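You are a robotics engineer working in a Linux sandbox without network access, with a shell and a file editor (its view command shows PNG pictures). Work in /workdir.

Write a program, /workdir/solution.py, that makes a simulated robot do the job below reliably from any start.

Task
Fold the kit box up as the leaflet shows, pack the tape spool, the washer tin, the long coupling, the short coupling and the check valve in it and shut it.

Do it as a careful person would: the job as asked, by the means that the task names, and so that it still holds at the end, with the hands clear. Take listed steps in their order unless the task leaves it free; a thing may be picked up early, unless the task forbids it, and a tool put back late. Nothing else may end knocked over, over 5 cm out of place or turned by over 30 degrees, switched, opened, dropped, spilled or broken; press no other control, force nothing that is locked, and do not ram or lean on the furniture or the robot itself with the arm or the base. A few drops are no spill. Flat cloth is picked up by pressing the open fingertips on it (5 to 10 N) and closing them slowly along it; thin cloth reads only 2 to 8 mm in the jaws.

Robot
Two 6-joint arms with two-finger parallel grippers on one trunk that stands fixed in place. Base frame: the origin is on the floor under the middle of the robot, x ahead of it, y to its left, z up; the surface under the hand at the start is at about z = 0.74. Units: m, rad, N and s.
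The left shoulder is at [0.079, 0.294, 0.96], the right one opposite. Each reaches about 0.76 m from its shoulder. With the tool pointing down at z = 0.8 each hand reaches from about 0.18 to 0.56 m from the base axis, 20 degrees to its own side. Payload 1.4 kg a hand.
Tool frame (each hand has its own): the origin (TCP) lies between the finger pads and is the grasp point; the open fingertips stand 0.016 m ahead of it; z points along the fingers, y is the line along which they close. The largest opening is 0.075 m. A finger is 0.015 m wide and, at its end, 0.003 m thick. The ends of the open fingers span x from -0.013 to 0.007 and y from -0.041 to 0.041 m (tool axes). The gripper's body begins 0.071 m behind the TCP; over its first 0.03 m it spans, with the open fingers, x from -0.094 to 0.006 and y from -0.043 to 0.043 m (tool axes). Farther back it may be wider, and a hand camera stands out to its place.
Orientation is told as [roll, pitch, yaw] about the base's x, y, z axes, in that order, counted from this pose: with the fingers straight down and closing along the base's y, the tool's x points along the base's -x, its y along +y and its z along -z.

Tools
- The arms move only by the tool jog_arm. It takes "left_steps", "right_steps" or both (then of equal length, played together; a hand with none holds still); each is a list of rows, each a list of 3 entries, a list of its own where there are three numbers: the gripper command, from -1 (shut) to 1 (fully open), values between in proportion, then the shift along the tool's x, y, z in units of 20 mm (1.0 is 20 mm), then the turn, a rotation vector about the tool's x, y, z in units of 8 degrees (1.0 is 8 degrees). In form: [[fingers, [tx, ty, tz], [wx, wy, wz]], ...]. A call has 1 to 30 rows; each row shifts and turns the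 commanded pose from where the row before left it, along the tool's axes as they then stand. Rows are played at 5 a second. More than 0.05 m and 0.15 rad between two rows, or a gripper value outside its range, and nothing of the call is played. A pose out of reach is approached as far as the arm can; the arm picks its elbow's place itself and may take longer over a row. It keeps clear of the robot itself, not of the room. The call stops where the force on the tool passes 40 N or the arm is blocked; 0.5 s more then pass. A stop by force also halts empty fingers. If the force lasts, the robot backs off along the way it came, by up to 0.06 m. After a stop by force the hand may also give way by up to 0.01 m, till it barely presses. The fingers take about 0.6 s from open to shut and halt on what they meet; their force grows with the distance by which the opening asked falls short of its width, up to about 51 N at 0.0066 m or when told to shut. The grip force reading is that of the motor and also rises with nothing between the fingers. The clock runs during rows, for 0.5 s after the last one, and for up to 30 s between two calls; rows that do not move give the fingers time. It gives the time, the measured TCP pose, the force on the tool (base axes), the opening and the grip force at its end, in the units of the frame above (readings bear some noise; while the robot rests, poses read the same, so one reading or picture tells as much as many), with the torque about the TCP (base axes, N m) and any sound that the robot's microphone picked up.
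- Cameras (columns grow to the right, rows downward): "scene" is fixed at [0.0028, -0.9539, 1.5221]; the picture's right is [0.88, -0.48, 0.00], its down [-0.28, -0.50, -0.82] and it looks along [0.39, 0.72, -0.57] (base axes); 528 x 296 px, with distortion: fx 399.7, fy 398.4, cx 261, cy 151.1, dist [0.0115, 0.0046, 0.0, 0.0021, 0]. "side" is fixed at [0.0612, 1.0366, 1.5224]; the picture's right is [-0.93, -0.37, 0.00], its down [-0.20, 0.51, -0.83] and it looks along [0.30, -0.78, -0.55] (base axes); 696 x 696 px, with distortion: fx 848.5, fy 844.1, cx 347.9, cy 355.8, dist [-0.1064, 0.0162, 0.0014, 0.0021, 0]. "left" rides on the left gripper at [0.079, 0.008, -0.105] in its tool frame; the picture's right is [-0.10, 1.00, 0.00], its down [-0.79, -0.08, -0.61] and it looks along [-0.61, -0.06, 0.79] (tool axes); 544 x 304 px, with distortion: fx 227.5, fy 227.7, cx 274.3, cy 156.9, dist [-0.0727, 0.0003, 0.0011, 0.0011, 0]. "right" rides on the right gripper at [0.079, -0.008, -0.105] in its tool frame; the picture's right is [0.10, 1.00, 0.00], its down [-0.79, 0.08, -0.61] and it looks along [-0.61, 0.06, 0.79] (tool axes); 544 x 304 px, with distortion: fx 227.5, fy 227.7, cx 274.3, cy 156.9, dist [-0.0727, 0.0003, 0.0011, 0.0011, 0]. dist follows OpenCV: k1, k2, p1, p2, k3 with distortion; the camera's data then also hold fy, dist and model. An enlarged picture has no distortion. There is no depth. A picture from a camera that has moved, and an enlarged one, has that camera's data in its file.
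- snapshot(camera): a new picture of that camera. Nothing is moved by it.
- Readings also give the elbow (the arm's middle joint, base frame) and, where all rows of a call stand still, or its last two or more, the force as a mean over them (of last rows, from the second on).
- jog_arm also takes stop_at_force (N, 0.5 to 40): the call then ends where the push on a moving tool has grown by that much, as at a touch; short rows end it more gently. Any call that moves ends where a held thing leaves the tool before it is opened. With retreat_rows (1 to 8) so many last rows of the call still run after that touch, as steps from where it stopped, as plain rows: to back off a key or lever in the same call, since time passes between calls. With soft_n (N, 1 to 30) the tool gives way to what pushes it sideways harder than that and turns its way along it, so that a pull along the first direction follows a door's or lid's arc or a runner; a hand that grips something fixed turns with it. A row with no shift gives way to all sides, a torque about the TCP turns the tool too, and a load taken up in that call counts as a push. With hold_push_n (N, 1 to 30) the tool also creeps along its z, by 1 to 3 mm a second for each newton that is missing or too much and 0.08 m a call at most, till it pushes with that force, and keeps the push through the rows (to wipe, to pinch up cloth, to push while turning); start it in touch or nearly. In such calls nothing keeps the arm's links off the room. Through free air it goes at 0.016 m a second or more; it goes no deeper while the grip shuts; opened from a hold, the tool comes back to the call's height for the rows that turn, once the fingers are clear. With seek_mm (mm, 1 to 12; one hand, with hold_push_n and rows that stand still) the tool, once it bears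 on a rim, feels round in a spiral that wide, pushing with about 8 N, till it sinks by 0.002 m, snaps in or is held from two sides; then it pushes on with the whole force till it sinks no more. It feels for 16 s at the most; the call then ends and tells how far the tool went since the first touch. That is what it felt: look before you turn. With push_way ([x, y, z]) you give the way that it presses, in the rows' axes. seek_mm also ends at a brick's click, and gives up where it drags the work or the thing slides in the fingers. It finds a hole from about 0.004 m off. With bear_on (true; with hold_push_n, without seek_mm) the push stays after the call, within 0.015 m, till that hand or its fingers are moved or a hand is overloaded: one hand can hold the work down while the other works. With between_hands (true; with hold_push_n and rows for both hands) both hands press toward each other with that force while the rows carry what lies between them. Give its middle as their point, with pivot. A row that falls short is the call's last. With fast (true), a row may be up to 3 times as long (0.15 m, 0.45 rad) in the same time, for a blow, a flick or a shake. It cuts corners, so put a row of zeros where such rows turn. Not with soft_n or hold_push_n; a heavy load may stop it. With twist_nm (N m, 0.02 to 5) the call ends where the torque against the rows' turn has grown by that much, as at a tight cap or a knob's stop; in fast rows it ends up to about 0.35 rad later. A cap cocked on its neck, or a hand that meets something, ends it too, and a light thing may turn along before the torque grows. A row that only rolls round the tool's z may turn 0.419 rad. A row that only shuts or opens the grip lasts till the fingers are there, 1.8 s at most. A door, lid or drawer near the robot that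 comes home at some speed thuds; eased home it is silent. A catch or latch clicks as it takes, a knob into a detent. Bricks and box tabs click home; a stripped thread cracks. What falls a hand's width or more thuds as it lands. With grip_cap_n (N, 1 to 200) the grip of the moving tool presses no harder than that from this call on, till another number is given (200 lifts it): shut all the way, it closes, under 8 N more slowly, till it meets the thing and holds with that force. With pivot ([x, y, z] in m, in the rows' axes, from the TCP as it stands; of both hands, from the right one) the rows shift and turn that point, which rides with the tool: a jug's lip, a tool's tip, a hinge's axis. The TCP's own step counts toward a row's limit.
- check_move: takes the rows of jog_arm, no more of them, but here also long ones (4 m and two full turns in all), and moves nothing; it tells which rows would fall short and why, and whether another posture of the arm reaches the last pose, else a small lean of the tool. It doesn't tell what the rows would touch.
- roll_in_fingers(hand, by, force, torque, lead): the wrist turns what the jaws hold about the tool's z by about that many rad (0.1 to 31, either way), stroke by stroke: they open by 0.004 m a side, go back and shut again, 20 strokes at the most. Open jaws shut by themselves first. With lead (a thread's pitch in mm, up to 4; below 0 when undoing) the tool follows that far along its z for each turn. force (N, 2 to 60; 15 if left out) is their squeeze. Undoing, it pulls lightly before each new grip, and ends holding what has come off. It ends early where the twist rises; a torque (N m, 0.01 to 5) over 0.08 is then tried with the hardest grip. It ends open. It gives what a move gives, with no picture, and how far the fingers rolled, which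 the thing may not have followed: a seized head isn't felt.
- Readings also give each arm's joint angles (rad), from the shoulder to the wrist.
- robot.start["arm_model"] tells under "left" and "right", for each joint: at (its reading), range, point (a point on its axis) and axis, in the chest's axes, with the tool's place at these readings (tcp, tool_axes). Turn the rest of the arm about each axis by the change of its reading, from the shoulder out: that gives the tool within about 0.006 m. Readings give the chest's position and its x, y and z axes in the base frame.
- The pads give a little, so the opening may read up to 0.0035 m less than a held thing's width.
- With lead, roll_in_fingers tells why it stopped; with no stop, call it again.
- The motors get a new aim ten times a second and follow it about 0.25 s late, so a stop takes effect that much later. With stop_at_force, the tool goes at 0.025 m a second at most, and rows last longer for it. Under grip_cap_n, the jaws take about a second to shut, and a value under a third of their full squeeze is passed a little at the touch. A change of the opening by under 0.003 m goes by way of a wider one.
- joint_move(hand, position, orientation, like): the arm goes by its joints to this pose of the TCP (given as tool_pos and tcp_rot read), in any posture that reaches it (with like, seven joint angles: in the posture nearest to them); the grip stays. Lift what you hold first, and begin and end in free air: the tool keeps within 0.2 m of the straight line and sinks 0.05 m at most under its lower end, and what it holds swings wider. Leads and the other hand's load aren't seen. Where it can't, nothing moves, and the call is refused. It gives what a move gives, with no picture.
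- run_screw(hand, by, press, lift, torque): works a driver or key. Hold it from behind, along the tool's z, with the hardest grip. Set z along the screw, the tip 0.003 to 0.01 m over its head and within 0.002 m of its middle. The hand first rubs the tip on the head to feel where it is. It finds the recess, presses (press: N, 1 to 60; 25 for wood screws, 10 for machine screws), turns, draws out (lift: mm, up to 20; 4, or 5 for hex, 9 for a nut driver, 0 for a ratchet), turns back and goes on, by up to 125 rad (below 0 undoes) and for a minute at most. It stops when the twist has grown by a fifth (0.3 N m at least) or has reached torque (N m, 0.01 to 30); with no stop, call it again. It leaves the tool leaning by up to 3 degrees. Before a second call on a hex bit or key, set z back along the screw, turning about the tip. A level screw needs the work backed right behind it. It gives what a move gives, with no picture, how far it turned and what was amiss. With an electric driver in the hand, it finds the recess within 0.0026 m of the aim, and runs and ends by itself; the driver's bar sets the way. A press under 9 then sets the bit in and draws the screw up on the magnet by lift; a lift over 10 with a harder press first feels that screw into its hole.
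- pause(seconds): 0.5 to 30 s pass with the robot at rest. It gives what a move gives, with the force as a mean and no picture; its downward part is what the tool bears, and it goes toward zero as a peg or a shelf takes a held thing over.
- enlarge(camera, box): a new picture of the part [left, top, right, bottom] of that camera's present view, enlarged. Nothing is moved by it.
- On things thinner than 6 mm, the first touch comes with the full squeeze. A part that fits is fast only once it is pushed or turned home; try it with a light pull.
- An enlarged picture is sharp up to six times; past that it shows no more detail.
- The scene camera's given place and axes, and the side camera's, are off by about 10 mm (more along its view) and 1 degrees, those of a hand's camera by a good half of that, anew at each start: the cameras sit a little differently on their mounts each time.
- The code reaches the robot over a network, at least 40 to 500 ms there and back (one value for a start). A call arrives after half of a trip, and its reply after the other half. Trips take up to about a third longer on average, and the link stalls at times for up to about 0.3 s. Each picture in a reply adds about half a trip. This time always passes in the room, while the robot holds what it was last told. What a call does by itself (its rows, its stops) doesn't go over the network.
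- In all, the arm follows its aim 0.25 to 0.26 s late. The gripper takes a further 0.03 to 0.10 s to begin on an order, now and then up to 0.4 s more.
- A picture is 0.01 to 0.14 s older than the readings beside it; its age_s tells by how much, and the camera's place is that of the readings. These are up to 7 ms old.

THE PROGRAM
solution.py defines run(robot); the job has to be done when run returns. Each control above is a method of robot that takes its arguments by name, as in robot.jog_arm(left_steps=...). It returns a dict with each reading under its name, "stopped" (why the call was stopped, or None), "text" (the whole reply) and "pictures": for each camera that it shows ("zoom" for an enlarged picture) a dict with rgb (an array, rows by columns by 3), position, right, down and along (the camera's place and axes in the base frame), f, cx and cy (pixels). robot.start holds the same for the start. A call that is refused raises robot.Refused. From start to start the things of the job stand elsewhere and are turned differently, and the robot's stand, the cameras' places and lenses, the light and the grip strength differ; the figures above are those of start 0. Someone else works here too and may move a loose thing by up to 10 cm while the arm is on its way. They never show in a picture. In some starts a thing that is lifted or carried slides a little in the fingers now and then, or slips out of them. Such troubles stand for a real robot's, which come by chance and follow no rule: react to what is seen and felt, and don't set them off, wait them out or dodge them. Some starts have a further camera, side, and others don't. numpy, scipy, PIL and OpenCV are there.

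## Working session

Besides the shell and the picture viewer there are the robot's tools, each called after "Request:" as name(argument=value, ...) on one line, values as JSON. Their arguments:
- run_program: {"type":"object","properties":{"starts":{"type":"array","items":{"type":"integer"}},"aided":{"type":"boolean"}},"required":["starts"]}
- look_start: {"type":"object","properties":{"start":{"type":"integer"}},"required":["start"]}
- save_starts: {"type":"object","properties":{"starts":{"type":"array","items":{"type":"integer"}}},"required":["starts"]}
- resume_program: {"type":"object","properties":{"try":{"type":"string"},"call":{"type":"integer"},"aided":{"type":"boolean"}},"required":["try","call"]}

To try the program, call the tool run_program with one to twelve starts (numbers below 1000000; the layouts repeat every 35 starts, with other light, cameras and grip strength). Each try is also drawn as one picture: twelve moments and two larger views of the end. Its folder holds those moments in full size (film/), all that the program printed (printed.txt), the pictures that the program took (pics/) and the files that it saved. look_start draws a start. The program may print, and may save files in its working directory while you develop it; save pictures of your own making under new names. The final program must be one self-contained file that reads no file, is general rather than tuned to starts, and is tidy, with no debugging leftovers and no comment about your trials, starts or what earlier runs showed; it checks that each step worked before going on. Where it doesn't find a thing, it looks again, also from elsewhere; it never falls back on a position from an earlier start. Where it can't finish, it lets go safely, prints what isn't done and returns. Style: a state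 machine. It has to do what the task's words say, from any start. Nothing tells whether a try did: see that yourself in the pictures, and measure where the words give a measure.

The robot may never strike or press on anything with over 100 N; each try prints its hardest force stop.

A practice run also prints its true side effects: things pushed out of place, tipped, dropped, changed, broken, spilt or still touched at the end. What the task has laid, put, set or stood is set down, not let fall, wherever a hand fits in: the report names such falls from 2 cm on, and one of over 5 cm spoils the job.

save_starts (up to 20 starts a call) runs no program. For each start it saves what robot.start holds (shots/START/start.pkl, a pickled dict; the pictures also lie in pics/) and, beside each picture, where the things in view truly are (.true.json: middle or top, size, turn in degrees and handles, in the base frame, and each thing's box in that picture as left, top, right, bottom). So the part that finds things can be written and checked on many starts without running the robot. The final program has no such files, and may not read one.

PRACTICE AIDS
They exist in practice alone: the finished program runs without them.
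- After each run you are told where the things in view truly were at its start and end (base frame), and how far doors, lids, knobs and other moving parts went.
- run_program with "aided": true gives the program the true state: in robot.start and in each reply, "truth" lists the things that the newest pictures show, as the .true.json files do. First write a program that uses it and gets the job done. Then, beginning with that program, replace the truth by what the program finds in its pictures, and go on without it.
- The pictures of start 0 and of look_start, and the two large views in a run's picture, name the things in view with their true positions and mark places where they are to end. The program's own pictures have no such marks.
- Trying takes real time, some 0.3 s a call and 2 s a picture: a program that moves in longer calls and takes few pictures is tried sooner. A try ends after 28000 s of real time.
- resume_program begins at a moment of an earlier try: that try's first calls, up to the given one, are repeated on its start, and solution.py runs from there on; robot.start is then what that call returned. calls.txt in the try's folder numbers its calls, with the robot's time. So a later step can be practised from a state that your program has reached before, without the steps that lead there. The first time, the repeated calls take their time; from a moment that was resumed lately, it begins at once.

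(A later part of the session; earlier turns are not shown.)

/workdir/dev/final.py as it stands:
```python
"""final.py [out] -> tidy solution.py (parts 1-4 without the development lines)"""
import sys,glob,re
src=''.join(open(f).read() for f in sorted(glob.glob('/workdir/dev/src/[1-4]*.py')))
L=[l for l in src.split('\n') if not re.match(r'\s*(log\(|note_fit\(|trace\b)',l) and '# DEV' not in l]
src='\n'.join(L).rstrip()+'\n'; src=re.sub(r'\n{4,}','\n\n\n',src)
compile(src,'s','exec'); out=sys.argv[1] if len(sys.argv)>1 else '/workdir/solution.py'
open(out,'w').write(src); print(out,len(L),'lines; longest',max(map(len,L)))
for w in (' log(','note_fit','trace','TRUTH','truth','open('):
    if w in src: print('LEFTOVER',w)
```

View /tmp/o.png

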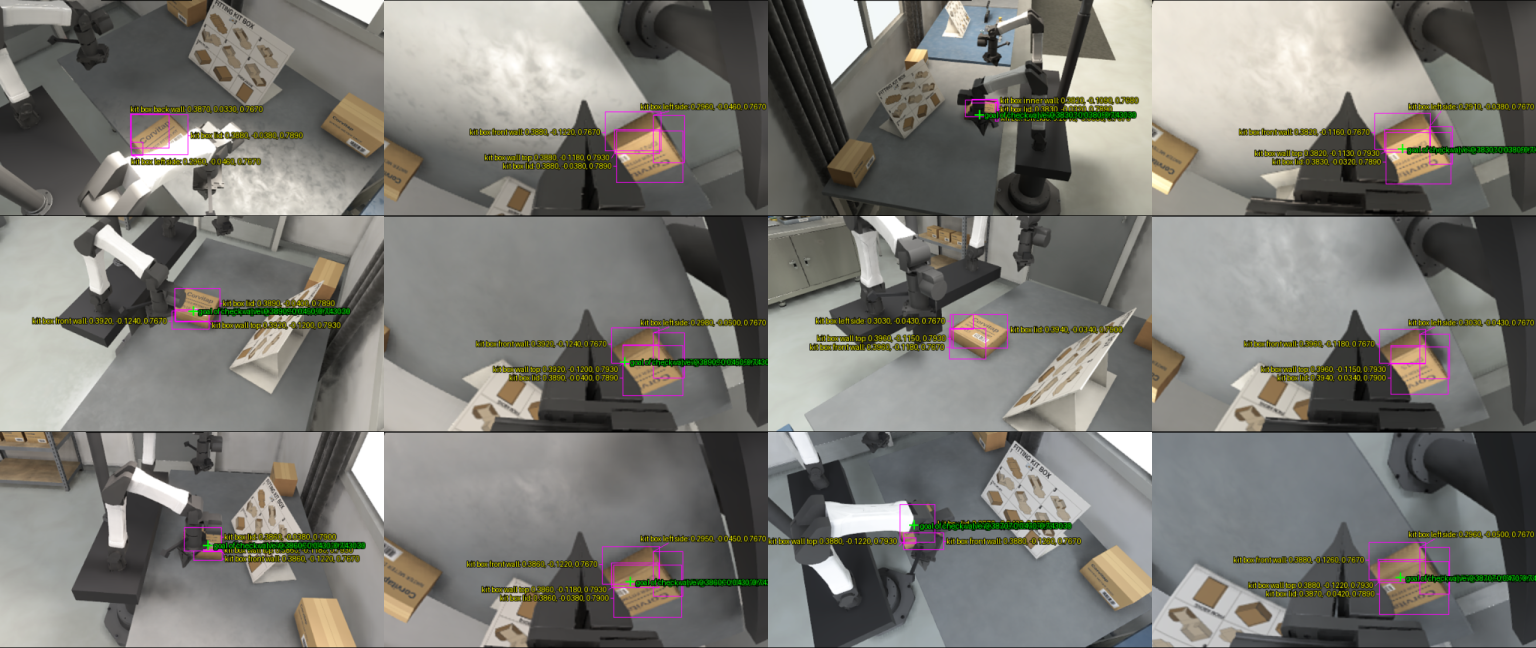

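```bash
cd /workdir; python dev/final.py; cp solution.py dev/final_v4.py; wc -l solution.py; python -m pyflakes solution.py 2>&1 | head
export OMP_NUM_THREADS=1 OPENBLAS_NUM_THREADS=1; (nohup nice python dev/dry.py $(for i in $(seq 0 33); do echo $i:200; done) > /tmp/dry_all.txt 2>&1 &)
```

```text
/workdir/solution.py 2166 lines; longest 121
2165 solution.py
python3.13: No module named pyflakes
```

Request:
run_program(starts=[69,140,141,142,144,145,146,147,149,150,151,152])

```text
start 69: the program ran to its end; ended at 1538 s after 631 calls; force stops 0; side effects: none; picture: runs/090_start69/film.png
truly, at the start (base frame, m): kit box middle [0.303, -0.148, 0.741], turned -16.0 degrees; tape spool middle [0.37, 0.307, 0.748], turned -112.0 degrees; kit box inside top [0.304, -0.147, 0.743], turned -16.0 degrees; washer tin middle [0.359, 0.23, 0.75], turned 103.0 degrees; long coupling middle [0.437, -0.439, 0.761], turned -115.0 degrees; short coupling middle [0.308, -0.368, 0.754], turned 142.0 degrees; check valve middle [0.44, -0.509, 0.752], turned 141.0 degrees; kit box lid flap middle [0.382, 0.133, 0.741], turned to 0.0 degrees (shut 90.0, open 0.0); kit box inner wall middle [0.26, -0.302, 0.741], turned to -0.0 degrees (shut 90.0, open 0.0); kit box left lid wing middle [0.255, 0.075, 0.741], turned to 0.0 degrees (shut 90.0, open 0.0); kit box wall top middle [0.268, -0.275, 0.741], turned to -0.0 degrees (shut 90.0, open 0.0); kit box lid middle [0.357, 0.043, 0.741], turned to 0.0 degrees (shut 90.0, open 0.0); kit box front wall middle [0.276, -0.247, 0.741], turned to -0.0 degrees (shut 90.0, open 0.0); kit box left front ear middle [0.163, -0.216, 0.741], turned to -0.0 degrees (shut 90.0, open 0.0); kit box right front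 ear middle [0.388, -0.279, 0.741], turned to -0.0 degrees (shut 90.0, open 0.0); kit box right lid wing middle [0.46, 0.018, 0.741], turned to 0.0 degrees (shut 90.0, open 0.0)
truly, at the end (base frame, m): kit box middle [0.384, -0.039, 0.741], turned 0.0 degrees; tape spool middle [0.341, -0.061, 0.751], turned -61.0 degrees; kit box inside top [0.384, -0.038, 0.743], turned 0.0 degrees; washer tin middle [0.424, -0.062, 0.753], turned 53.0 degrees; long coupling middle [0.378, -0.009, 0.764], turned -66.0 degrees; short coupling middle [0.436, -0.001, 0.757], turned -104.0 degrees; check valve middle [0.336, -0.002, 0.755], turned -82.0 degrees; kit box wall top middle [0.384, -0.113, 0.793], turned to 85.2 degrees (shut 90.0, open 0.0); kit box front wall middle [0.384, -0.116, 0.767], turned to 89.5 degrees (shut 90.0, open 0.0); kit box inner wall middle [0.384, -0.109, 0.768], turned to 94.9 degrees (shut 90.0, open 0.0); kit box lid flap middle [0.384, -0.105, 0.765], turned to 83.9 degrees (shut 90.0, open 0.0); kit box right front ear middle [0.446, -0.113, 0.767], turned to 89.6 degrees (shut 90.0, open 0.0); kit box lid middle [0.384, -0.032, 0.789], turned to 94.7 degrees (shut 90.0, open 0.0); kit box left side middle [0.292, -0.04, 0.767], turned to 90.4 degrees (shut 90.0, open 0.0); kit box left lid wing middle [0.297, -0.035, 0.77], turned to 91.2 degrees (shut 90.0, open 0.0); kit box left back ear middle [0.321, 0.034, 0.767], turned to 89.5 degrees (shut 90.0, open 0.0)
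truly, parts that move: kit box lid flap turns from 90 (shut) to 0 (open) degrees: 0 at the start, 0 to 114.9 on the way, 83.9 at the end; kit box inner wall turns from 90 (shut) to 0 (open) degrees: -0 at the start, -0 to 110.8 on the way, 94.9 at the end; kit box left lid wing turns from 90 (shut) to 0 (open) degrees: 0 at the start, 0 to 172 on the way, 91.2 at the end; kit box wall top turns from 90 (shut) to 0 (open) degrees: -0 at the start, -0.1 to 98.4 on the way, 85.2 at the end; kit box lid turns from 90 (shut) to 0 (open) degrees: 0 at the start, -0.7 to 95 on the way, 94.7 at the end; kit box front wall turns from 90 (shut) to 0 (open) degrees: -0 at the start, -0.1 to 91.3 on the way, 89.5 at the end; kit box left front ear turns from 90 (shut) to 0 (open) degrees: -0 at the start, -78.8 to 151.2 on the way, 89.6 at the end; kit box right front ear turns from 90 (shut) to 0 (open) degrees: -0 at the start, -68.1 to 148.6 on the way, 89.6 at the end
The box is folded, packed and shut.

start 140: the program ran to its end; ended at 1624 s after 625 calls; force stops 0; side effects: none; picture: runs/090_start140/film.png
truly, at the start (base frame, m): kit box middle [0.442, -0.006, 0.741], turned 0.0 degrees; tape spool middle [0.572, 0.346, 0.748], turned -151.0 degrees; kit box inside top [0.442, -0.004, 0.743], turned 0.0 degrees; washer tin middle [0.383, 0.366, 0.75], turned -132.0 degrees; long coupling middle [0.387, -0.314, 0.761], turned -140.0 degrees; short coupling middle [0.331, -0.245, 0.754], turned 6.0 degrees; check valve middle [0.627, -0.122, 0.752], turned -135.0 degrees; kit box left front ear middle [0.325, -0.109, 0.741], turned to -0.0 degrees (shut 90.0, open 0.0); kit box left back ear middle [0.325, 0.096, 0.741], turned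 to 0.0 degrees (shut 90.0, open 0.0); kit box left lid wing middle [0.335, 0.196, 0.741], turned to 0.0 degrees (shut 90.0, open 0.0); kit box left side middle [0.325, -0.006, 0.741], turned to 0.0 degrees (shut 90.0, open 0.0); kit box front wall middle [0.442, -0.108, 0.741], turned to -0.0 degrees (shut 90.0, open 0.0); kit box wall top middle [0.442, -0.137, 0.741], turned to -0.0 degrees (shut 90.0, open 0.0); kit box back wall middle [0.442, 0.096, 0.741], turned to -0.0 degrees (shut 90.0, open 0.0); kit box inner wall middle [0.442, -0.166, 0.741], turned to -0.0 degrees (shut 90.0, open 0.0); kit box lid middle [0.442, 0.193, 0.741], turned to 0.0 degrees (shut 90.0, open 0.0)
truly, at the end (base frame, m): kit box middle [0.386, -0.042, 0.741], turned 0.0 degrees; tape spool middle [0.343, -0.064, 0.751], turned -108.0 degrees; kit box inside top [0.386, -0.041, 0.743], turned 0.0 degrees; washer tin middle [0.427, -0.067, 0.753], turned 154.0 degrees; long coupling middle [0.381, -0.014, 0.764], turned -128.0 degrees; short coupling middle [0.434, -0.011, 0.757], turned 67.0 degrees; check valve middle [0.338, -0.008, 0.755], turned -41.0 degrees; kit box wall top middle [0.386, -0.116, 0.793], turned to 84.6 degrees (shut 90.0, open 0.0); kit box left front ear middle [0.324, -0.116, 0.767], turned to 89.6 degrees (shut 90.0, open 0.0); kit box front wall middle [0.386, -0.119, 0.767], turned to 89.5 degrees (shut 90.0, open 0.0); kit box inner wall middle [0.386, -0.112, 0.768], turned to 94.8 degrees (shut 90.0, open 0.0); kit box lid flap middle [0.386, -0.108, 0.765], turned to 84.6 degrees (shut 90.0, open 0.0); kit box right front ear middle [0.448, -0.116, 0.767], turned to 89.6 degrees (shut 90.0, open 0.0); kit box lid middle [0.386, -0.035, 0.789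], turned to 94.8 degrees (shut 90.0, open 0.0); kit box left side middle [0.295, -0.042, 0.767], turned to 90.2 degrees (shut 90.0, open 0.0); kit box left lid wing middle [0.3, -0.037, 0.77], turned to 92.8 degrees (shut 90.0, open 0.0)
truly, parts that move: kit box left front ear turns from 90 (shut) to 0 (open) degrees: -0 at the start, -78.8 to 150.4 on the way, 89.6 at the end; kit box left back ear turns from 90 (shut) to 0 (open) degrees: 0 at the start, -78.9 to 166.8 on the way, 89.5 at the end; kit box left lid wing turns from 90 (shut) to 0 (open) degrees: 0 at the start, 0 to 172 on the way, 92.8 at the end; kit box left side turns from 90 (shut) to 0 (open) degrees: 0 at the start, 0 to 161.5 on the way, 90.2 at the end; kit box front wall turns from 90 (shut) to 0 (open) degrees: -0 at the start, -0.1 to 90.9 on the way, 89.5 at the end; kit box wall top turns from 90 (shut) to 0 (open) degrees: -0 at the start, -0 to 98.1 on the way, 84.6 at the end; kit box back wall turns from 90 (shut) to 0 (open) degrees: -0 at the start, -1.4 to 90.5 on the way, 87.7 at the end; kit box inner wall turns from 90 (shut) to 0 (open) degrees: -0 at the start, -0 to 110.2 on the way, 94.8 at the end
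The box is folded, packed and shut.

start 141: the program ran to its end; ended at 1630 s after 689 calls; force stops 0; side effects: none; picture: runs/090_start141/film.png
truly, at the start (base frame, m): kit box middle [0.396, -0.075, 0.741], turned -28.0 degrees; tape spool middle [0.364, 0.333, 0.748], turned -163.0 degrees; kit box inside top [0.397, -0.074, 0.743], turned -28.0 degrees; washer tin middle [0.596, 0.255, 0.75], turned -10.0 degrees; long coupling middle [0.532, -0.329, 0.761], turned 174.0 degrees; short coupling middle [0.288, -0.29, 0.754], turned -19.0 degrees; check valve middle [0.238, -0.267, 0.752], turned 6.0 degrees; kit box inner wall middle [0.321, -0.216, 0.741], turned to -0.0 degrees (shut 90.0, open 0.0); kit box wall top middle [0.334, -0.191, 0.741], turned to -0.0 degrees (shut 90.0, open 0.0); kit box front wall middle [0.348, -0.165, 0.741], turned to -0.0 degrees (shut 90.0, open 0.0); kit box right front ear middle [0.451, -0.221, 0.741], turned to -0.0 degrees (shut 90.0, open 0.0); kit box left front ear middle [0.245, -0.111, 0.741], turned to -0.0 degrees (shut 90.0, open 0.0); kit box right side middle [0.499, -0.13, 0.741], turned to 0.0 degrees (shut 90.0, open 0.0); kit box left side middle [0.293, -0.02, 0.741], turned to 0.0 degrees (shut 90.0, open 0.0); kit box left lid wing middle [0.397, 0.154, 0.741], turned to 0.0 degrees (shut 90.0, open 0.0); kit box back wall middle [0.444, 0.015, 0.741], turned to -0.0 degrees (shut 90.0, open 0.0)
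truly, at the end (base frame, m): kit box middle [0.387, -0.041, 0.741], turned 1.0 degrees; tape spool middle [0.343, -0.065, 0.751], turned -124.0 degrees; kit box inside top [0.387, -0.039, 0.743], turned 1.0 degrees; washer tin middle [0.429, -0.068, 0.753], turned -69.0 degrees; long coupling middle [0.383, -0.016, 0.764], turned -158.0 degrees; short coupling middle [0.434, -0.013, 0.757], turned 70.0 degrees; check valve middle [0.339, -0.009, 0.755], turned 63.0 degrees; kit box wall top middle [0.388, -0.114, 0.793], turned to 84.1 degrees (shut 90.0, open 0.0); kit box left front ear middle [0.326, -0.115, 0.767], turned to 89.6 degrees (shut 90.0, open 0.0); kit box front wall middle [0.388, -0.117, 0.767], turned to 89.5 degrees (shut 90.0, open 0.0); kit box inner wall middle [0.388, -0.11, 0.768], turned to 95.5 degrees (shut 90.0, open 0.0); kit box lid flap middle [0.388, -0.106, 0.766], turned to 84.6 degrees (shut 90.0, open 0.0); kit box right front ear middle [0.45, -0.113, 0.767], turned to 89.6 degrees (shut 90.0, open 0.0); kit box left side middle [0.295, -0.042, 0.767], turned to 89.7 degrees (shut 90.0, open 0.0); kit box lid middle [0.387, -0.034, 0.79], turned to 94.7 degrees (shut 90.0, open 0.0); kit box left lid wing middle [0.301, -0.037, 0.77], turned to 91.7 degrees (shut 90.0, open 0.0)
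truly, parts that move: kit box inner wall turns from 90 (shut) to 0 (open) degrees: -0 at the start, -0 to 111 on the way, 95.5 at the end; kit box wall top turns from 90 (shut) to 0 (open) degrees: -0 at the start, -0 to 97.6 on the way, 84.1 at the end; kit box front wall turns from 90 (shut) to 0 (open) degrees: -0 at the start, -0.1 to 91.6 on the way, 89.5 at the end; kit box right front ear turns from 90 (shut) to 0 (open) degrees: -0 at the start, -74.6 to 147.9 on the way, 89.6 at the end; kit box left front ear turns from 90 (shut) to 0 (open) degrees: -0 at the start, -77.8 to 149.7 on the way, 89.6 at the end; kit box right side turns from 90 (shut) to 0 (open) degrees: 0 at the start, 0 to 160 on the way, 90.1 at the end; kit box left side turns from 90 (shut) to 0 (open) degrees: 0 at the start, 0 to 161 on the way, 89.7 at the end; kit box left lid wing turns from 90 (shut) to 0 (open) degrees: 0 at the start, 0 to 172 on the way, 91.7 at the end
While clearing room to fold: the short coupling isn't in the fingers.
The box is folded, packed and shut.

start 142: the program ran to its end; ended at 1764 s after 741 calls; force stops 0; side effects: none; picture: runs/090_start142/film.png
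truly, at the start (base frame, m): kit box middle [0.494, 0.02, 0.741], turned -34.0 degrees; tape spool middle [0.355, 0.328, 0.748], turned 127.0 degrees; kit box inside top [0.495, 0.022, 0.743], turned -34.0 degrees; washer tin middle [0.531, 0.412, 0.75], turned 124.0 degrees; long coupling middle [0.34, -0.276, 0.761], turned 71.0 degrees; short coupling middle [0.668, -0.191, 0.754], turned 60.0 degrees; check valve middle [0.645, -0.287, 0.752], turned -26.0 degrees; kit box left side middle [0.397, 0.086, 0.741], turned to 0.0 degrees (shut 90.0, open 0.0); kit box left back ear middle [0.454, 0.17, 0.741], turned to 0.0 degrees (shut 90.0, open 0.0); kit box left front ear middle [0.34, 0.001, 0.741], turned to -0.0 degrees (shut 90.0, open 0.0); kit box left lid wing middle [0.519, 0.248, 0.741], turned to 0.0 degrees (shut 90.0, open 0.0); kit box back wall middle [0.552, 0.105, 0.741], turned to -0.0 degrees (shut 90.0, open 0.0); kit box front wall middle [0.437, -0.064, 0.741], turned to -0.0 degrees (shut 90.0, open 0.0); kit box lid middle [0.606, 0.186, 0.741], turned to 0.0 degrees (shut 90.0, open 0.0); kit box wall top middle [0.421, -0.088, 0.741], turned to -0.0 degrees (shut 90.0, open 0.0); kit box inner wall middle [0.405, -0.112, 0.741], turned to -0.0 degrees (shut 90.0, open 0.0)
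truly, at the end (base frame, m): kit box middle [0.387, -0.045, 0.741], turned 1.0 degrees; tape spool middle [0.345, -0.068, 0.751], turned 169.0 degrees; kit box inside top [0.387, -0.043, 0.743], turned 1.0 degrees; washer tin middle [0.429, -0.069, 0.753], turned 49.0 degrees; long coupling middle [0.381, -0.015, 0.764], turned 89.0 degrees; short coupling middle [0.437, -0.01, 0.757], turned 127.0 degrees; check valve middle [0.338, -0.011, 0.755], turned 74.0 degrees; kit box wall top middle [0.388, -0.118, 0.793], turned to 84.6 degrees (shut 90.0, open 0.0); kit box left front ear middle [0.326, -0.119, 0.767], turned to 89.6 degrees (shut 90.0, open 0.0); kit box front wall middle [0.388, -0.122, 0.767], turned to 89.5 degrees (shut 90.0, open 0.0); kit box inner wall middle [0.388, -0.115, 0.768], turned to 95.0 degrees (shut 90.0, open 0.0); kit box lid flap middle [0.388, -0.11, 0.766], turned to 84.6 degrees (shut 90.0, open 0.0); kit box right front ear middle [0.45, -0.117, 0.767], turned to 89.6 degrees (shut 90.0, open 0.0); kit box left side middle [0.295, -0.047, 0.767], turned to 90.3 degrees (shut 90.0, open 0.0); kit box lid middle [0.387, -0.038, 0.79], turned to 94.6 degrees (shut 90.0, open 0.0); kit box left lid wing middle [0.3, -0.042, 0.77], turned to 91.5 degrees (shut 90.0, open 0.0)
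truly, parts that move: kit box left side turns from 90 (shut) to 0 (open) degrees: 0 at the start, 0 to 161.1 on the way, 90.3 at the end; kit box left back ear turns from 90 (shut) to 0 (open) degrees: 0 at the start, -78.7 to 165.9 on the way, 89.5 at the end; kit box left front ear turns from 90 (shut) to 0 (open) degrees: -0 at the start, -78.7 to 149.9 on the way, 89.6 at the end; kit box left lid wing turns from 90 (shut) to 0 (open) degrees: 0 at the start, 0 to 172 on the way, 91.5 at the end; kit box back wall turns from 90 (shut) to 0 (open) degrees: -0 at the start, -1.3 to 90.5 on the way, 87.7 at the end; kit box front wall turns from 90 (shut) to 0 (open) degrees: -0 at the start, -0.1 to 90.9 on the way, 89.5 at the end; kit box lid turns from 90 (shut) to 0 (open) degrees: 0 at the start, -0.7 to 95 on the way, 94.6 at the end; kit box wall top turns from 90 (shut) to 0 (open) degrees: -0 at the start, -0 to 98.4 on the way, 84.6 at the end
The box is folded, packed and shut.

start 144: the program ran to its end; ended at 1490 s after 630 calls; force stops 0; side effects: none; picture: runs/090_start144/film.png
truly, at the start (base frame, m): kit box middle [0.431, -0.002, 0.741], turned 2.0 degrees; tape spool middle [0.655, 0.384, 0.748], turned 4.0 degrees; kit box inside top [0.431, -0.001, 0.743], turned 2.0 degrees; washer tin middle [0.338, 0.355, 0.75], turned 13.0 degrees; long coupling middle [0.537, -0.214, 0.761], turned -105.0 degrees; short coupling middle [0.514, -0.326, 0.754], turned -163.0 degrees; check valve middle [0.436, -0.266, 0.752], turned -113.0 degrees; kit box left back ear middle [0.311, 0.095, 0.741], turned to 0.0 degrees (shut 90.0, open 0.0); kit box left lid wing middle [0.318, 0.196, 0.741], turned to 0.0 degrees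 (shut 90.0, open 0.0); kit box back wall middle [0.428, 0.1, 0.741], turned to -0.0 degrees (shut 90.0, open 0.0); kit box lid middle [0.425, 0.197, 0.741], turned to 0.0 degrees (shut 90.0, open 0.0); kit box left side middle [0.314, -0.006, 0.741], turned to 0.0 degrees (shut 90.0, open 0.0); kit box lid flap middle [0.422, 0.289, 0.741], turned to 0.0 degrees (shut 90.0, open 0.0); kit box right lid wing middle [0.531, 0.203, 0.741], turned to 0.0 degrees (shut 90.0, open 0.0); kit box right back ear middle [0.545, 0.103, 0.741], turned to 0.0 degrees (shut 90.0, open 0.0); kit box left front ear middle [0.318, -0.109, 0.741], turned to -0.0 degrees (shut 90.0, open 0.0)
truly, at the end (base frame, m): kit box middle [0.389, -0.043, 0.741], turned 0.0 degrees; tape spool middle [0.339, -0.067, 0.751], turned 46.0 degrees; kit box inside top [0.389, -0.041, 0.743], turned 0.0 degrees; washer tin middle [0.433, -0.068, 0.753], turned -63.0 degrees; long coupling middle [0.381, -0.015, 0.764], turned -91.0 degrees; kit box wall top middle [0.388, -0.116, 0.793], turned to 84.6 degrees (shut 90.0, open 0.0); kit box left front ear middle [0.326, -0.116, 0.767], turned to 89.6 degrees (shut 90.0, open 0.0); kit box front wall middle [0.388, -0.119, 0.767], turned to 89.5 degrees (shut 90.0, open 0.0); kit box inner wall middle [0.388, -0.113, 0.768], turned to 95.2 degrees (shut 90.0, open 0.0); kit box lid flap middle [0.388, -0.108, 0.765], turned to 84.3 degrees (shut 90.0, open 0.0); kit box right front ear middle [0.45, -0.117, 0.767], turned to 89.6 degrees (shut 90.0, open 0.0); kit box lid middle [0.389, -0.036, 0.789], turned to 94.7 degrees (shut 90.0, open 0.0); kit box left side middle [0.298, -0.042, 0.767], turned to 90.3 degrees (shut 90.0, open 0.0); kit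 box left lid wing middle [0.303, -0.037, 0.77], turned to 91.9 degrees (shut 90.0, open 0.0); kit box left back ear middle [0.327, 0.031, 0.767], turned to 89.5 degrees (shut 90.0, open 0.0); kit box back wall middle [0.39, 0.035, 0.767], turned to 87.7 degrees (shut 90.0, open 0.0)
truly, parts that move: kit box left back ear turns from 90 (shut) to 0 (open) degrees: 0 at the start, -78.8 to 167.5 on the way, 89.5 at the end; kit box left lid wing turns from 90 (shut) to 0 (open) degrees: 0 at the start, 0 to 172 on the way, 91.9 at the end; kit box back wall turns from 90 (shut) to 0 (open) degrees: -0 at the start, -1.4 to 90.5 on the way, 87.7 at the end; kit box lid turns from 90 (shut) to 0 (open) degrees: 0 at the start, -0.8 to 95 on the way, 94.7 at the end; kit box left side turns from 90 (shut) to 0 (open) degrees: 0 at the start, 0 to 161.9 on the way, 90.3 at the end; kit box lid flap turns from 90 (shut) to 0 (open) degrees: 0 at the start, 0 to 114.6 on the way, 84.3 at the end; kit box right lid wing turns from 90 (shut) to 0 (open) degrees: 0 at the start, 0 to 172 on the way, 92.3 at the end; kit box right back ear turns from 90 (shut) to 0 (open) degrees: 0 at the start, -76.5 to 167.2 on the way, 89.5 at the end
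The box is folded, packed and shut.

start 145: the program ran to its end; ended at 1610 s after 643 calls; force stops 0; side effects: none; picture: runs/090_start145/film.png
truly, at the start (base frame, m): kit box middle [0.422, -0.029, 0.741], turned -6.0 degrees; tape spool middle [0.32, 0.316, 0.748], turned 39.0 degrees; kit box inside top [0.422, -0.028, 0.743], turned -6.0 degrees; washer tin middle [0.704, 0.182, 0.75], turned -8.0 degrees; long coupling middle [0.329, -0.274, 0.761], turned 87.0 degrees; short coupling middle [0.564, -0.265, 0.754], turned 12.0 degrees; check valve middle [0.623, -0.028, 0.752], turned 87.0 degrees; kit box left back ear middle [0.315, 0.083, 0.741], turned to 0.0 degrees (shut 90.0, open 0.0); kit box inner wall middle [0.406, -0.188, 0.741], turned to -0.0 degrees (shut 90.0, open 0.0); kit box left lid wing middle [0.335, 0.182, 0.741], turned to 0.0 degrees (shut 90.0, open 0.0); kit box wall top middle [0.409, -0.16, 0.741], turned to -0.0 degrees (shut 90.0, open 0.0); kit box front wall middle [0.412, -0.131, 0.741], turned to -0.0 degrees (shut 90.0, open 0.0); kit box back wall middle [0.432, 0.073, 0.741], turned to -0.0 degrees (shut 90.0, open 0.0); kit box left front ear middle [0.295, -0.12, 0.741], turned to -0.0 degrees (shut 90.0, open 0.0); kit box lid middle [0.441, 0.169, 0.741], turned to 0.0 degrees (shut 90.0, open 0.0); kit box left side middle [0.305, -0.018, 0.741], turned to 0.0 degrees (shut 90.0, open 0.0)
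truly, at the end (base frame, m): kit box middle [0.388, -0.04, 0.741], turned 3.0 degrees; tape spool middle [0.348, -0.065, 0.751], turned 88.0 degrees; kit box inside top [0.387, -0.038, 0.743], turned 3.0 degrees; washer tin middle [0.43, -0.065, 0.753], turned -51.0 degrees; long coupling middle [0.381, -0.012, 0.764], turned 56.0 degrees; short coupling middle [0.433, -0.003, 0.757], turned 113.0 degrees; check valve middle [0.342, -0.012, 0.755], turned 152.0 degrees; kit box wall top middle [0.391, -0.113, 0.793], turned to 84.8 degrees (shut 90.0, open 0.0); kit box left front ear middle [0.329, -0.116, 0.767], turned to 89.6 degrees (shut 90.0, open 0.0); kit box front wall middle [0.391, -0.117, 0.767], turned to 89.5 degrees (shut 90.0, open 0.0); kit box inner wall middle [0.391, -0.11, 0.768], turned to 95.4 degrees (shut 90.0, open 0.0); kit box lid flap middle [0.391, -0.105, 0.766], turned to 83.9 degrees (shut 90.0, open 0.0); kit box right front ear middle [0.453, -0.11, 0.767], turned to 89.6 degrees (shut 90.0, open 0.0); kit box left side middle [0.296, -0.044, 0.767], turned to 90.3 degrees (shut 90.0, open 0.0); kit box left lid wing middle [0.301, -0.039, 0.77], turned to 92.6 degrees (shut 90.0, open 0.0); kit box lid middle [0.387, -0.033, 0.79], turned to 94.7 degrees (shut 90.0, open 0.0)
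truly, parts that move: kit box left back ear turns from 90 (shut) to 0 (open) degrees: 0 at the start, -78.8 to 167.7 on the way, 89.5 at the end; kit box inner wall turns from 90 (shut) to 0 (open) degrees: -0 at the start, -0 to 112.9 on the way, 95.4 at the end; kit box left lid wing turns from 90 (shut) to 0 (open) degrees: 0 at the start, 0 to 172 on the way, 92.6 at the end; kit box wall top turns from 90 (shut) to 0 (open) degrees: -0 at the start, -0 to 98.1 on the way, 84.8 at the end; kit box front wall turns from 90 (shut) to 0 (open) degrees: -0 at the start, -0.1 to 91 on the way, 89.5 at the end; kit box back wall turns from 90 (shut) to 0 (open) degrees: -0 at the start, -1.4 to 90.5 on the way, 87.7 at the end; kit box left front ear turns from 90 (shut) to 0 (open) degrees: -0 at the start, -78.8 to 150.4 on the way, 89.6 at the end; kit box lid turns from 90 (shut) to 0 (open) degrees: 0 at the start, -0.8 to 95 on the way, 94.7 at the end
While clearing room to fold: the check valve isn't in the fingers.
The box is folded, packed and shut.

start 146: the program ran to its end; ended at 1580 s after 627 calls; force stops 0; side effects: none; picture: runs/090_start146/film.png
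truly, at the start (base frame, m): kit box middle [0.482, -0.125, 0.741], turned -27.0 degrees; tape spool middle [0.341, 0.121, 0.748], turned 146.0 degrees; kit box inside top [0.483, -0.123, 0.743], turned -27.0 degrees; washer tin middle [0.602, 0.276, 0.75], turned -133.0 degrees; long coupling middle [0.324, -0.37, 0.761], turned -15.0 degrees; short coupling middle [0.686, -0.358, 0.754], turned 121.0 degrees; check valve middle [0.349, -0.453, 0.752], turned -12.0 degrees; kit box left front ear middle [0.332, -0.164, 0.741], turned to -0.0 degrees (shut 90.0, open 0.0); kit box inner wall middle [0.411, -0.267, 0.741], turned to -0.0 degrees (shut 90.0, open 0.0); kit box wall top middle [0.423, -0.242, 0.741], turned to -0.0 degrees (shut 90.0, open 0.0); kit box left side middle [0.378, -0.072, 0.741], turned to 0.0 degrees (shut 90.0, open 0.0); kit box front wall middle [0.436, -0.216, 0.741], turned to -0.0 degrees (shut 90.0, open 0.0); kit box left back ear middle [0.424, 0.019, 0.741], turned to 0.0 degrees (shut 90.0, open 0.0); kit box left lid wing middle [0.478, 0.104, 0.741], turned to 0.0 degrees (shut 90.0, open 0.0); kit box right front ear middle [0.541, -0.269, 0.741], turned to -0.0 degrees (shut 90.0, open 0.0); kit box back wall middle [0.528, -0.034, 0.741], turned to -0.0 degrees (shut 90.0, open 0.0)
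truly, at the end (base frame, m): kit box middle [0.388, -0.04, 0.741], turned 0.0 degrees; tape spool middle [0.345, -0.064, 0.751], turned -133.0 degrees; kit box inside top [0.388, -0.039, 0.743], turned 0.0 degrees; washer tin middle [0.432, -0.063, 0.753], turned 166.0 degrees; long coupling middle [0.383, -0.01, 0.764], turned 18.0 degrees; short coupling middle [0.431, -0.01, 0.757], turned -153.0 degrees; check valve middle [0.334, -0.003, 0.755], turned 120.0 degrees; kit box wall top middle [0.389, -0.114, 0.793], turned to 84.7 degrees (shut 90.0, open 0.0); kit box left front ear middle [0.327, -0.114, 0.767], turned to 89.6 degrees (shut 90.0, open 0.0); kit box front wall middle [0.389, -0.117, 0.767], turned to 89.5 degrees (shut 90.0, open 0.0); kit box inner wall middle [0.389, -0.11, 0.768], turned to 94.8 degrees (shut 90.0, open 0.0); kit box lid flap middle [0.389, -0.106, 0.765], turned to 84.5 degrees (shut 90.0, open 0.0); kit box right front ear middle [0.451, -0.113, 0.767], turned to 89.6 degrees (shut 90.0, open 0.0); kit box left side middle [0.297, -0.041, 0.767], turned to 90.2 degrees (shut 90.0, open 0.0); kit box lid middle [0.388, -0.033, 0.789], turned to 94.8 degrees (shut 90.0, open 0.0); kit box left lid wing middle [0.302, -0.036, 0.77], turned to 92.3 degrees (shut 90.0, open 0.0)
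truly, parts that move: kit box left front ear turns from 90 (shut) to 0 (open) degrees: -0 at the start, -78.7 to 150.5 on the way, 89.6 at the end; kit box inner wall turns from 90 (shut) to 0 (open) degrees: -0 at the start, -0 to 109.9 on the way, 94.8 at the end; kit box wall top turns from 90 (shut) to 0 (open) degrees: -0 at the start, -0 to 98.3 on the way, 84.7 at the end; kit box left side turns from 90 (shut) to 0 (open) degrees: 0 at the start, 0 to 161.2 on the way, 90.2 at the end; kit box front wall turns from 90 (shut) to 0 (open) degrees: -0 at the start, -0.1 to 90.9 on the way, 89.5 at the end; kit box left back ear turns from 90 (shut) to 0 (open) degrees: 0 at the start, -78.6 to 167.1 on the way, 89.5 at the end; kit box left lid wing turns from 90 (shut) to 0 (open) degrees: 0 at the start, 0 to 172 on the way, 92.3 at the end; kit box right front ear turns from 90 (shut) to 0 (open) degrees: -0 at the start, -78 to 149.2 on the way, 89.6 at the end
The box is folded, packed and shut.

start 147: the program ran to its end; ended at 1594 s after 629 calls; force stops 0; side effects: none; picture: runs/090_start147/film.png
truly, at the start (base frame, m): kit box middle [0.48, -0.018, 0.741], turned -177.0 degrees; tape spool middle [0.6, 0.238, 0.748], turned 68.0 degrees; kit box inside top [0.481, -0.019, 0.743], turned -177.0 degrees; washer tin middle [0.388, 0.226, 0.75], turned 156.0 degrees; long coupling middle [0.457, -0.527, 0.761], turned 88.0 degrees; short coupling middle [0.377, -0.417, 0.754], turned -55.0 degrees; check valve middle [0.566, -0.394, 0.752], turned -9.0 degrees; kit box right lid wing middle [0.386, -0.226, 0.741], turned to 0.0 degrees (shut 90.0, open 0.0); kit box right back ear middle [0.37, -0.126, 0.741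], turned to 0.0 degrees (shut 90.0, open 0.0); kit box lid middle [0.492, -0.217, 0.741], turned to 0.0 degrees (shut 90.0, open 0.0); kit box lid flap middle [0.498, -0.309, 0.741], turned to 0.0 degrees (shut 90.0, open 0.0); kit box back wall middle [0.487, -0.12, 0.741], turned to -0.0 degrees (shut 90.0, open 0.0); kit box right side middle [0.363, -0.025, 0.741], turned to 0.0 degrees (shut 90.0, open 0.0); kit box left lid wing middle [0.599, -0.213, 0.741], turned to 0.0 degrees (shut 90.0, open 0.0); kit box left back ear middle [0.603, -0.112, 0.741], turned to 0.0 degrees (shut 90.0, open 0.0); kit box inner wall middle [0.471, 0.142, 0.741], turned to -0.0 degrees (shut 90.0, open 0.0)
truly, at the end (base frame, m): kit box middle [0.39, 0.048, 0.741], turned 179.0 degrees; tape spool middle [0.347, 0.067, 0.751], turned 31.0 degrees; kit box inside top [0.39, 0.046, 0.743], turned 179.0 degrees; washer tin middle [0.427, 0.07, 0.753], turned 35.0 degrees; long coupling middle [0.381, 0.012, 0.764], turned 102.0 degrees; short coupling middle [0.43, 0.013, 0.757], turned 47.0 degrees; check valve middle [0.338, 0.01, 0.755], turned 89.0 degrees; kit box wall top middle [0.391, 0.121, 0.793], turned to 84.7 degrees (shut 90.0, open 0.0); kit box right front ear middle [0.328, 0.122, 0.767], turned to 89.6 degrees (shut 90.0, open 0.0); kit box front wall middle [0.391, 0.125, 0.767], turned to 89.5 degrees (shut 90.0, open 0.0); kit box inner wall middle [0.39, 0.118, 0.768], turned to 95.0 degrees (shut 90.0, open 0.0); kit box lid flap middle [0.39, 0.113, 0.765], turned to 84.4 degrees (shut 90.0, open 0.0); kit box left front ear middle [0.453, 0.121, 0.767], turned to 89.6 degrees (shut 90.0, open 0.0); kit box right side middle [0.298, 0.049, 0.767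], turned to 90.2 degrees (shut 90.0, open 0.0); kit box lid middle [0.39, 0.041, 0.789], turned to 94.8 degrees (shut 90.0, open 0.0); kit box right lid wing middle [0.304, 0.044, 0.77], turned to 92.4 degrees (shut 90.0, open 0.0)
truly, parts that move: kit box right lid wing turns from 90 (shut) to 0 (open) degrees: 0 at the start, 0 to 172 on the way, 92.4 at the end; kit box right back ear turns from 90 (shut) to 0 (open) degrees: 0 at the start, -78.8 to 168.2 on the way, 89.5 at the end; kit box lid turns from 90 (shut) to 0 (open) degrees: 0 at the start, -1 to 95 on the way, 94.8 at the end; kit box lid flap turns from 90 (shut) to 0 (open) degrees: 0 at the start, 0 to 116.6 on the way, 84.4 at the end; kit box back wall turns from 90 (shut) to 0 (open) degrees: -0 at the start, -1.4 to 90.5 on the way, 87.7 at the end; kit box right side turns from 90 (shut) to 0 (open) degrees: 0 at the start, 0 to 161.3 on the way, 90.2 at the end; kit box left lid wing turns from 90 (shut) to 0 (open) degrees: 0 at the start, 0 to 172 on the way, 92.9 at the end; kit box left back ear turns from 90 (shut) to 0 (open) degrees: 0 at the start, -77.5 to 164.8 on the way, 89.5 at the end
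The box is folded, packed and shut.

start 149: the program ran to its end; ended at 1407 s after 563 calls; force stops 0; side effects: none; picture: runs/090_start149/film.png
truly, at the start (base frame, m): kit box middle [0.373, -0.012, 0.741], turned -19.0 degrees; tape spool middle [0.27, 0.477, 0.748], turned -151.0 degrees; kit box inside top [0.373, -0.011, 0.743], turned -19.0 degrees; washer tin middle [0.489, 0.433, 0.75], turned 51.0 degrees; long coupling middle [0.607, -0.366, 0.761], turned 8.0 degrees; short coupling middle [0.352, -0.28, 0.754], turned -4.0 degrees; check valve middle [0.519, -0.119, 0.752], turned 161.0 degrees; kit box left lid wing middle [0.337, 0.214, 0.741], turned to 0.0 degrees (shut 90.0, open 0.0); kit box lid middle [0.437, 0.177, 0.741], turned to 0.0 degrees (shut 90.0, open 0.0); kit box lid flap middle [0.466, 0.264, 0.741], turned to 0.0 degrees (shut 90.0, open 0.0); kit box left back ear middle [0.294, 0.122, 0.741], turned to 0.0 degrees (shut 90.0, open 0.0); kit box back wall middle [0.405, 0.085, 0.741], turned to -0.0 degrees (shut 90.0, open 0.0); kit box right lid wing middle [0.538, 0.145, 0.741], turned to 0.0 degrees (shut 90.0, open 0.0); kit box right back ear middle [0.516, 0.047, 0.741], turned to 0.0 degrees (shut 90.0, open 0.0); kit box left side middle [0.262, 0.025, 0.741], turned to 0.0 degrees (shut 90.0, open 0.0); kit box right side middle [0.484, -0.05, 0.741], turned to 0.0 degrees (shut 90.0, open 0.0)
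truly, at the end (base frame, m): kit box middle [0.389, -0.046, 0.741], turned 0.0 degrees; tape spool middle [0.345, -0.068, 0.751], turned -165.0 degrees; washer tin middle [0.43, -0.068, 0.753], turned -30.0 degrees; short coupling middle [0.436, -0.01, 0.757], turned 68.0 degrees; check valve middle [0.337, -0.008, 0.755], turned -112.0 degrees; kit box wall top middle [0.389, -0.12, 0.793], turned to 84.8 degrees (shut 90.0, open 0.0); kit box left front ear middle [0.327, -0.12, 0.767], turned to 89.6 degrees (shut 90.0, open 0.0); kit box front wall middle [0.389, -0.123, 0.767], turned to 89.5 degrees (shut 90.0, open 0.0); kit box inner wall middle [0.389, -0.116, 0.768], turned to 95.7 degrees (shut 90.0, open 0.0); kit box lid flap middle [0.389, -0.112, 0.766], turned to 83.7 degrees (shut 90.0, open 0.0); kit box right front ear middle [0.451, -0.119, 0.767], turned to 89.6 degrees (shut 90.0, open 0.0); kit box left side middle [0.297, -0.047, 0.767], turned to 90.1 degrees (shut 90.0, open 0.0); kit box lid middle [0.388, -0.039, 0.79], turned to 94.6 degrees (shut 90.0, open 0.0); kit box left lid wing middle [0.302, -0.042, 0.77], turned to 92.0 degrees (shut 90.0, open 0.0); kit box left back ear middle [0.325, 0.027, 0.767], turned to 89.5 degrees (shut 90.0, open 0.0); kit box back wall middle [0.388, 0.032, 0.767], turned to 87.7 degrees (shut 90.0, open 0.0)
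truly, parts that move: kit box left lid wing turns from 90 (shut) to 0 (open) degrees: 0 at the start, 0 to 172 on the way, 92 at the end; kit box lid turns from 90 (shut) to 0 (open) degrees: 0 at the start, -0.7 to 95 on the way, 94.6 at the end; kit box lid flap turns from 90 (shut) to 0 (open) degrees: 0 at the start, 0 to 116 on the way, 83.7 at the end; kit box left back ear turns from 90 (shut) to 0 (open) degrees: 0 at the start, -78.4 to 166.3 on the way, 89.5 at the end; kit box back wall turns from 90 (shut) to 0 (open) degrees: -0 at the start, -1.6 to 90.5 on the way, 87.7 at the end; kit box right lid wing turns from 90 (shut) to 0 (open) degrees: 0 at the start, 0 to 172 on the way, 92.4 at the end; kit box right back ear turns from 90 (shut) to 0 (open) degrees: 0 at the start, -78.4 to 166.2 on the way, 89.5 at the end; kit box left side turns from 90 (shut) to 0 (open) degrees: 0 at the start, 0 to 161.2 on the way, 90.1 at the end
The box is folded, packed and shut.

start 150: the program ran to its end; ended at 1573 s after 643 calls; force stops 0; side effects: none; picture: runs/090_start150/film.png
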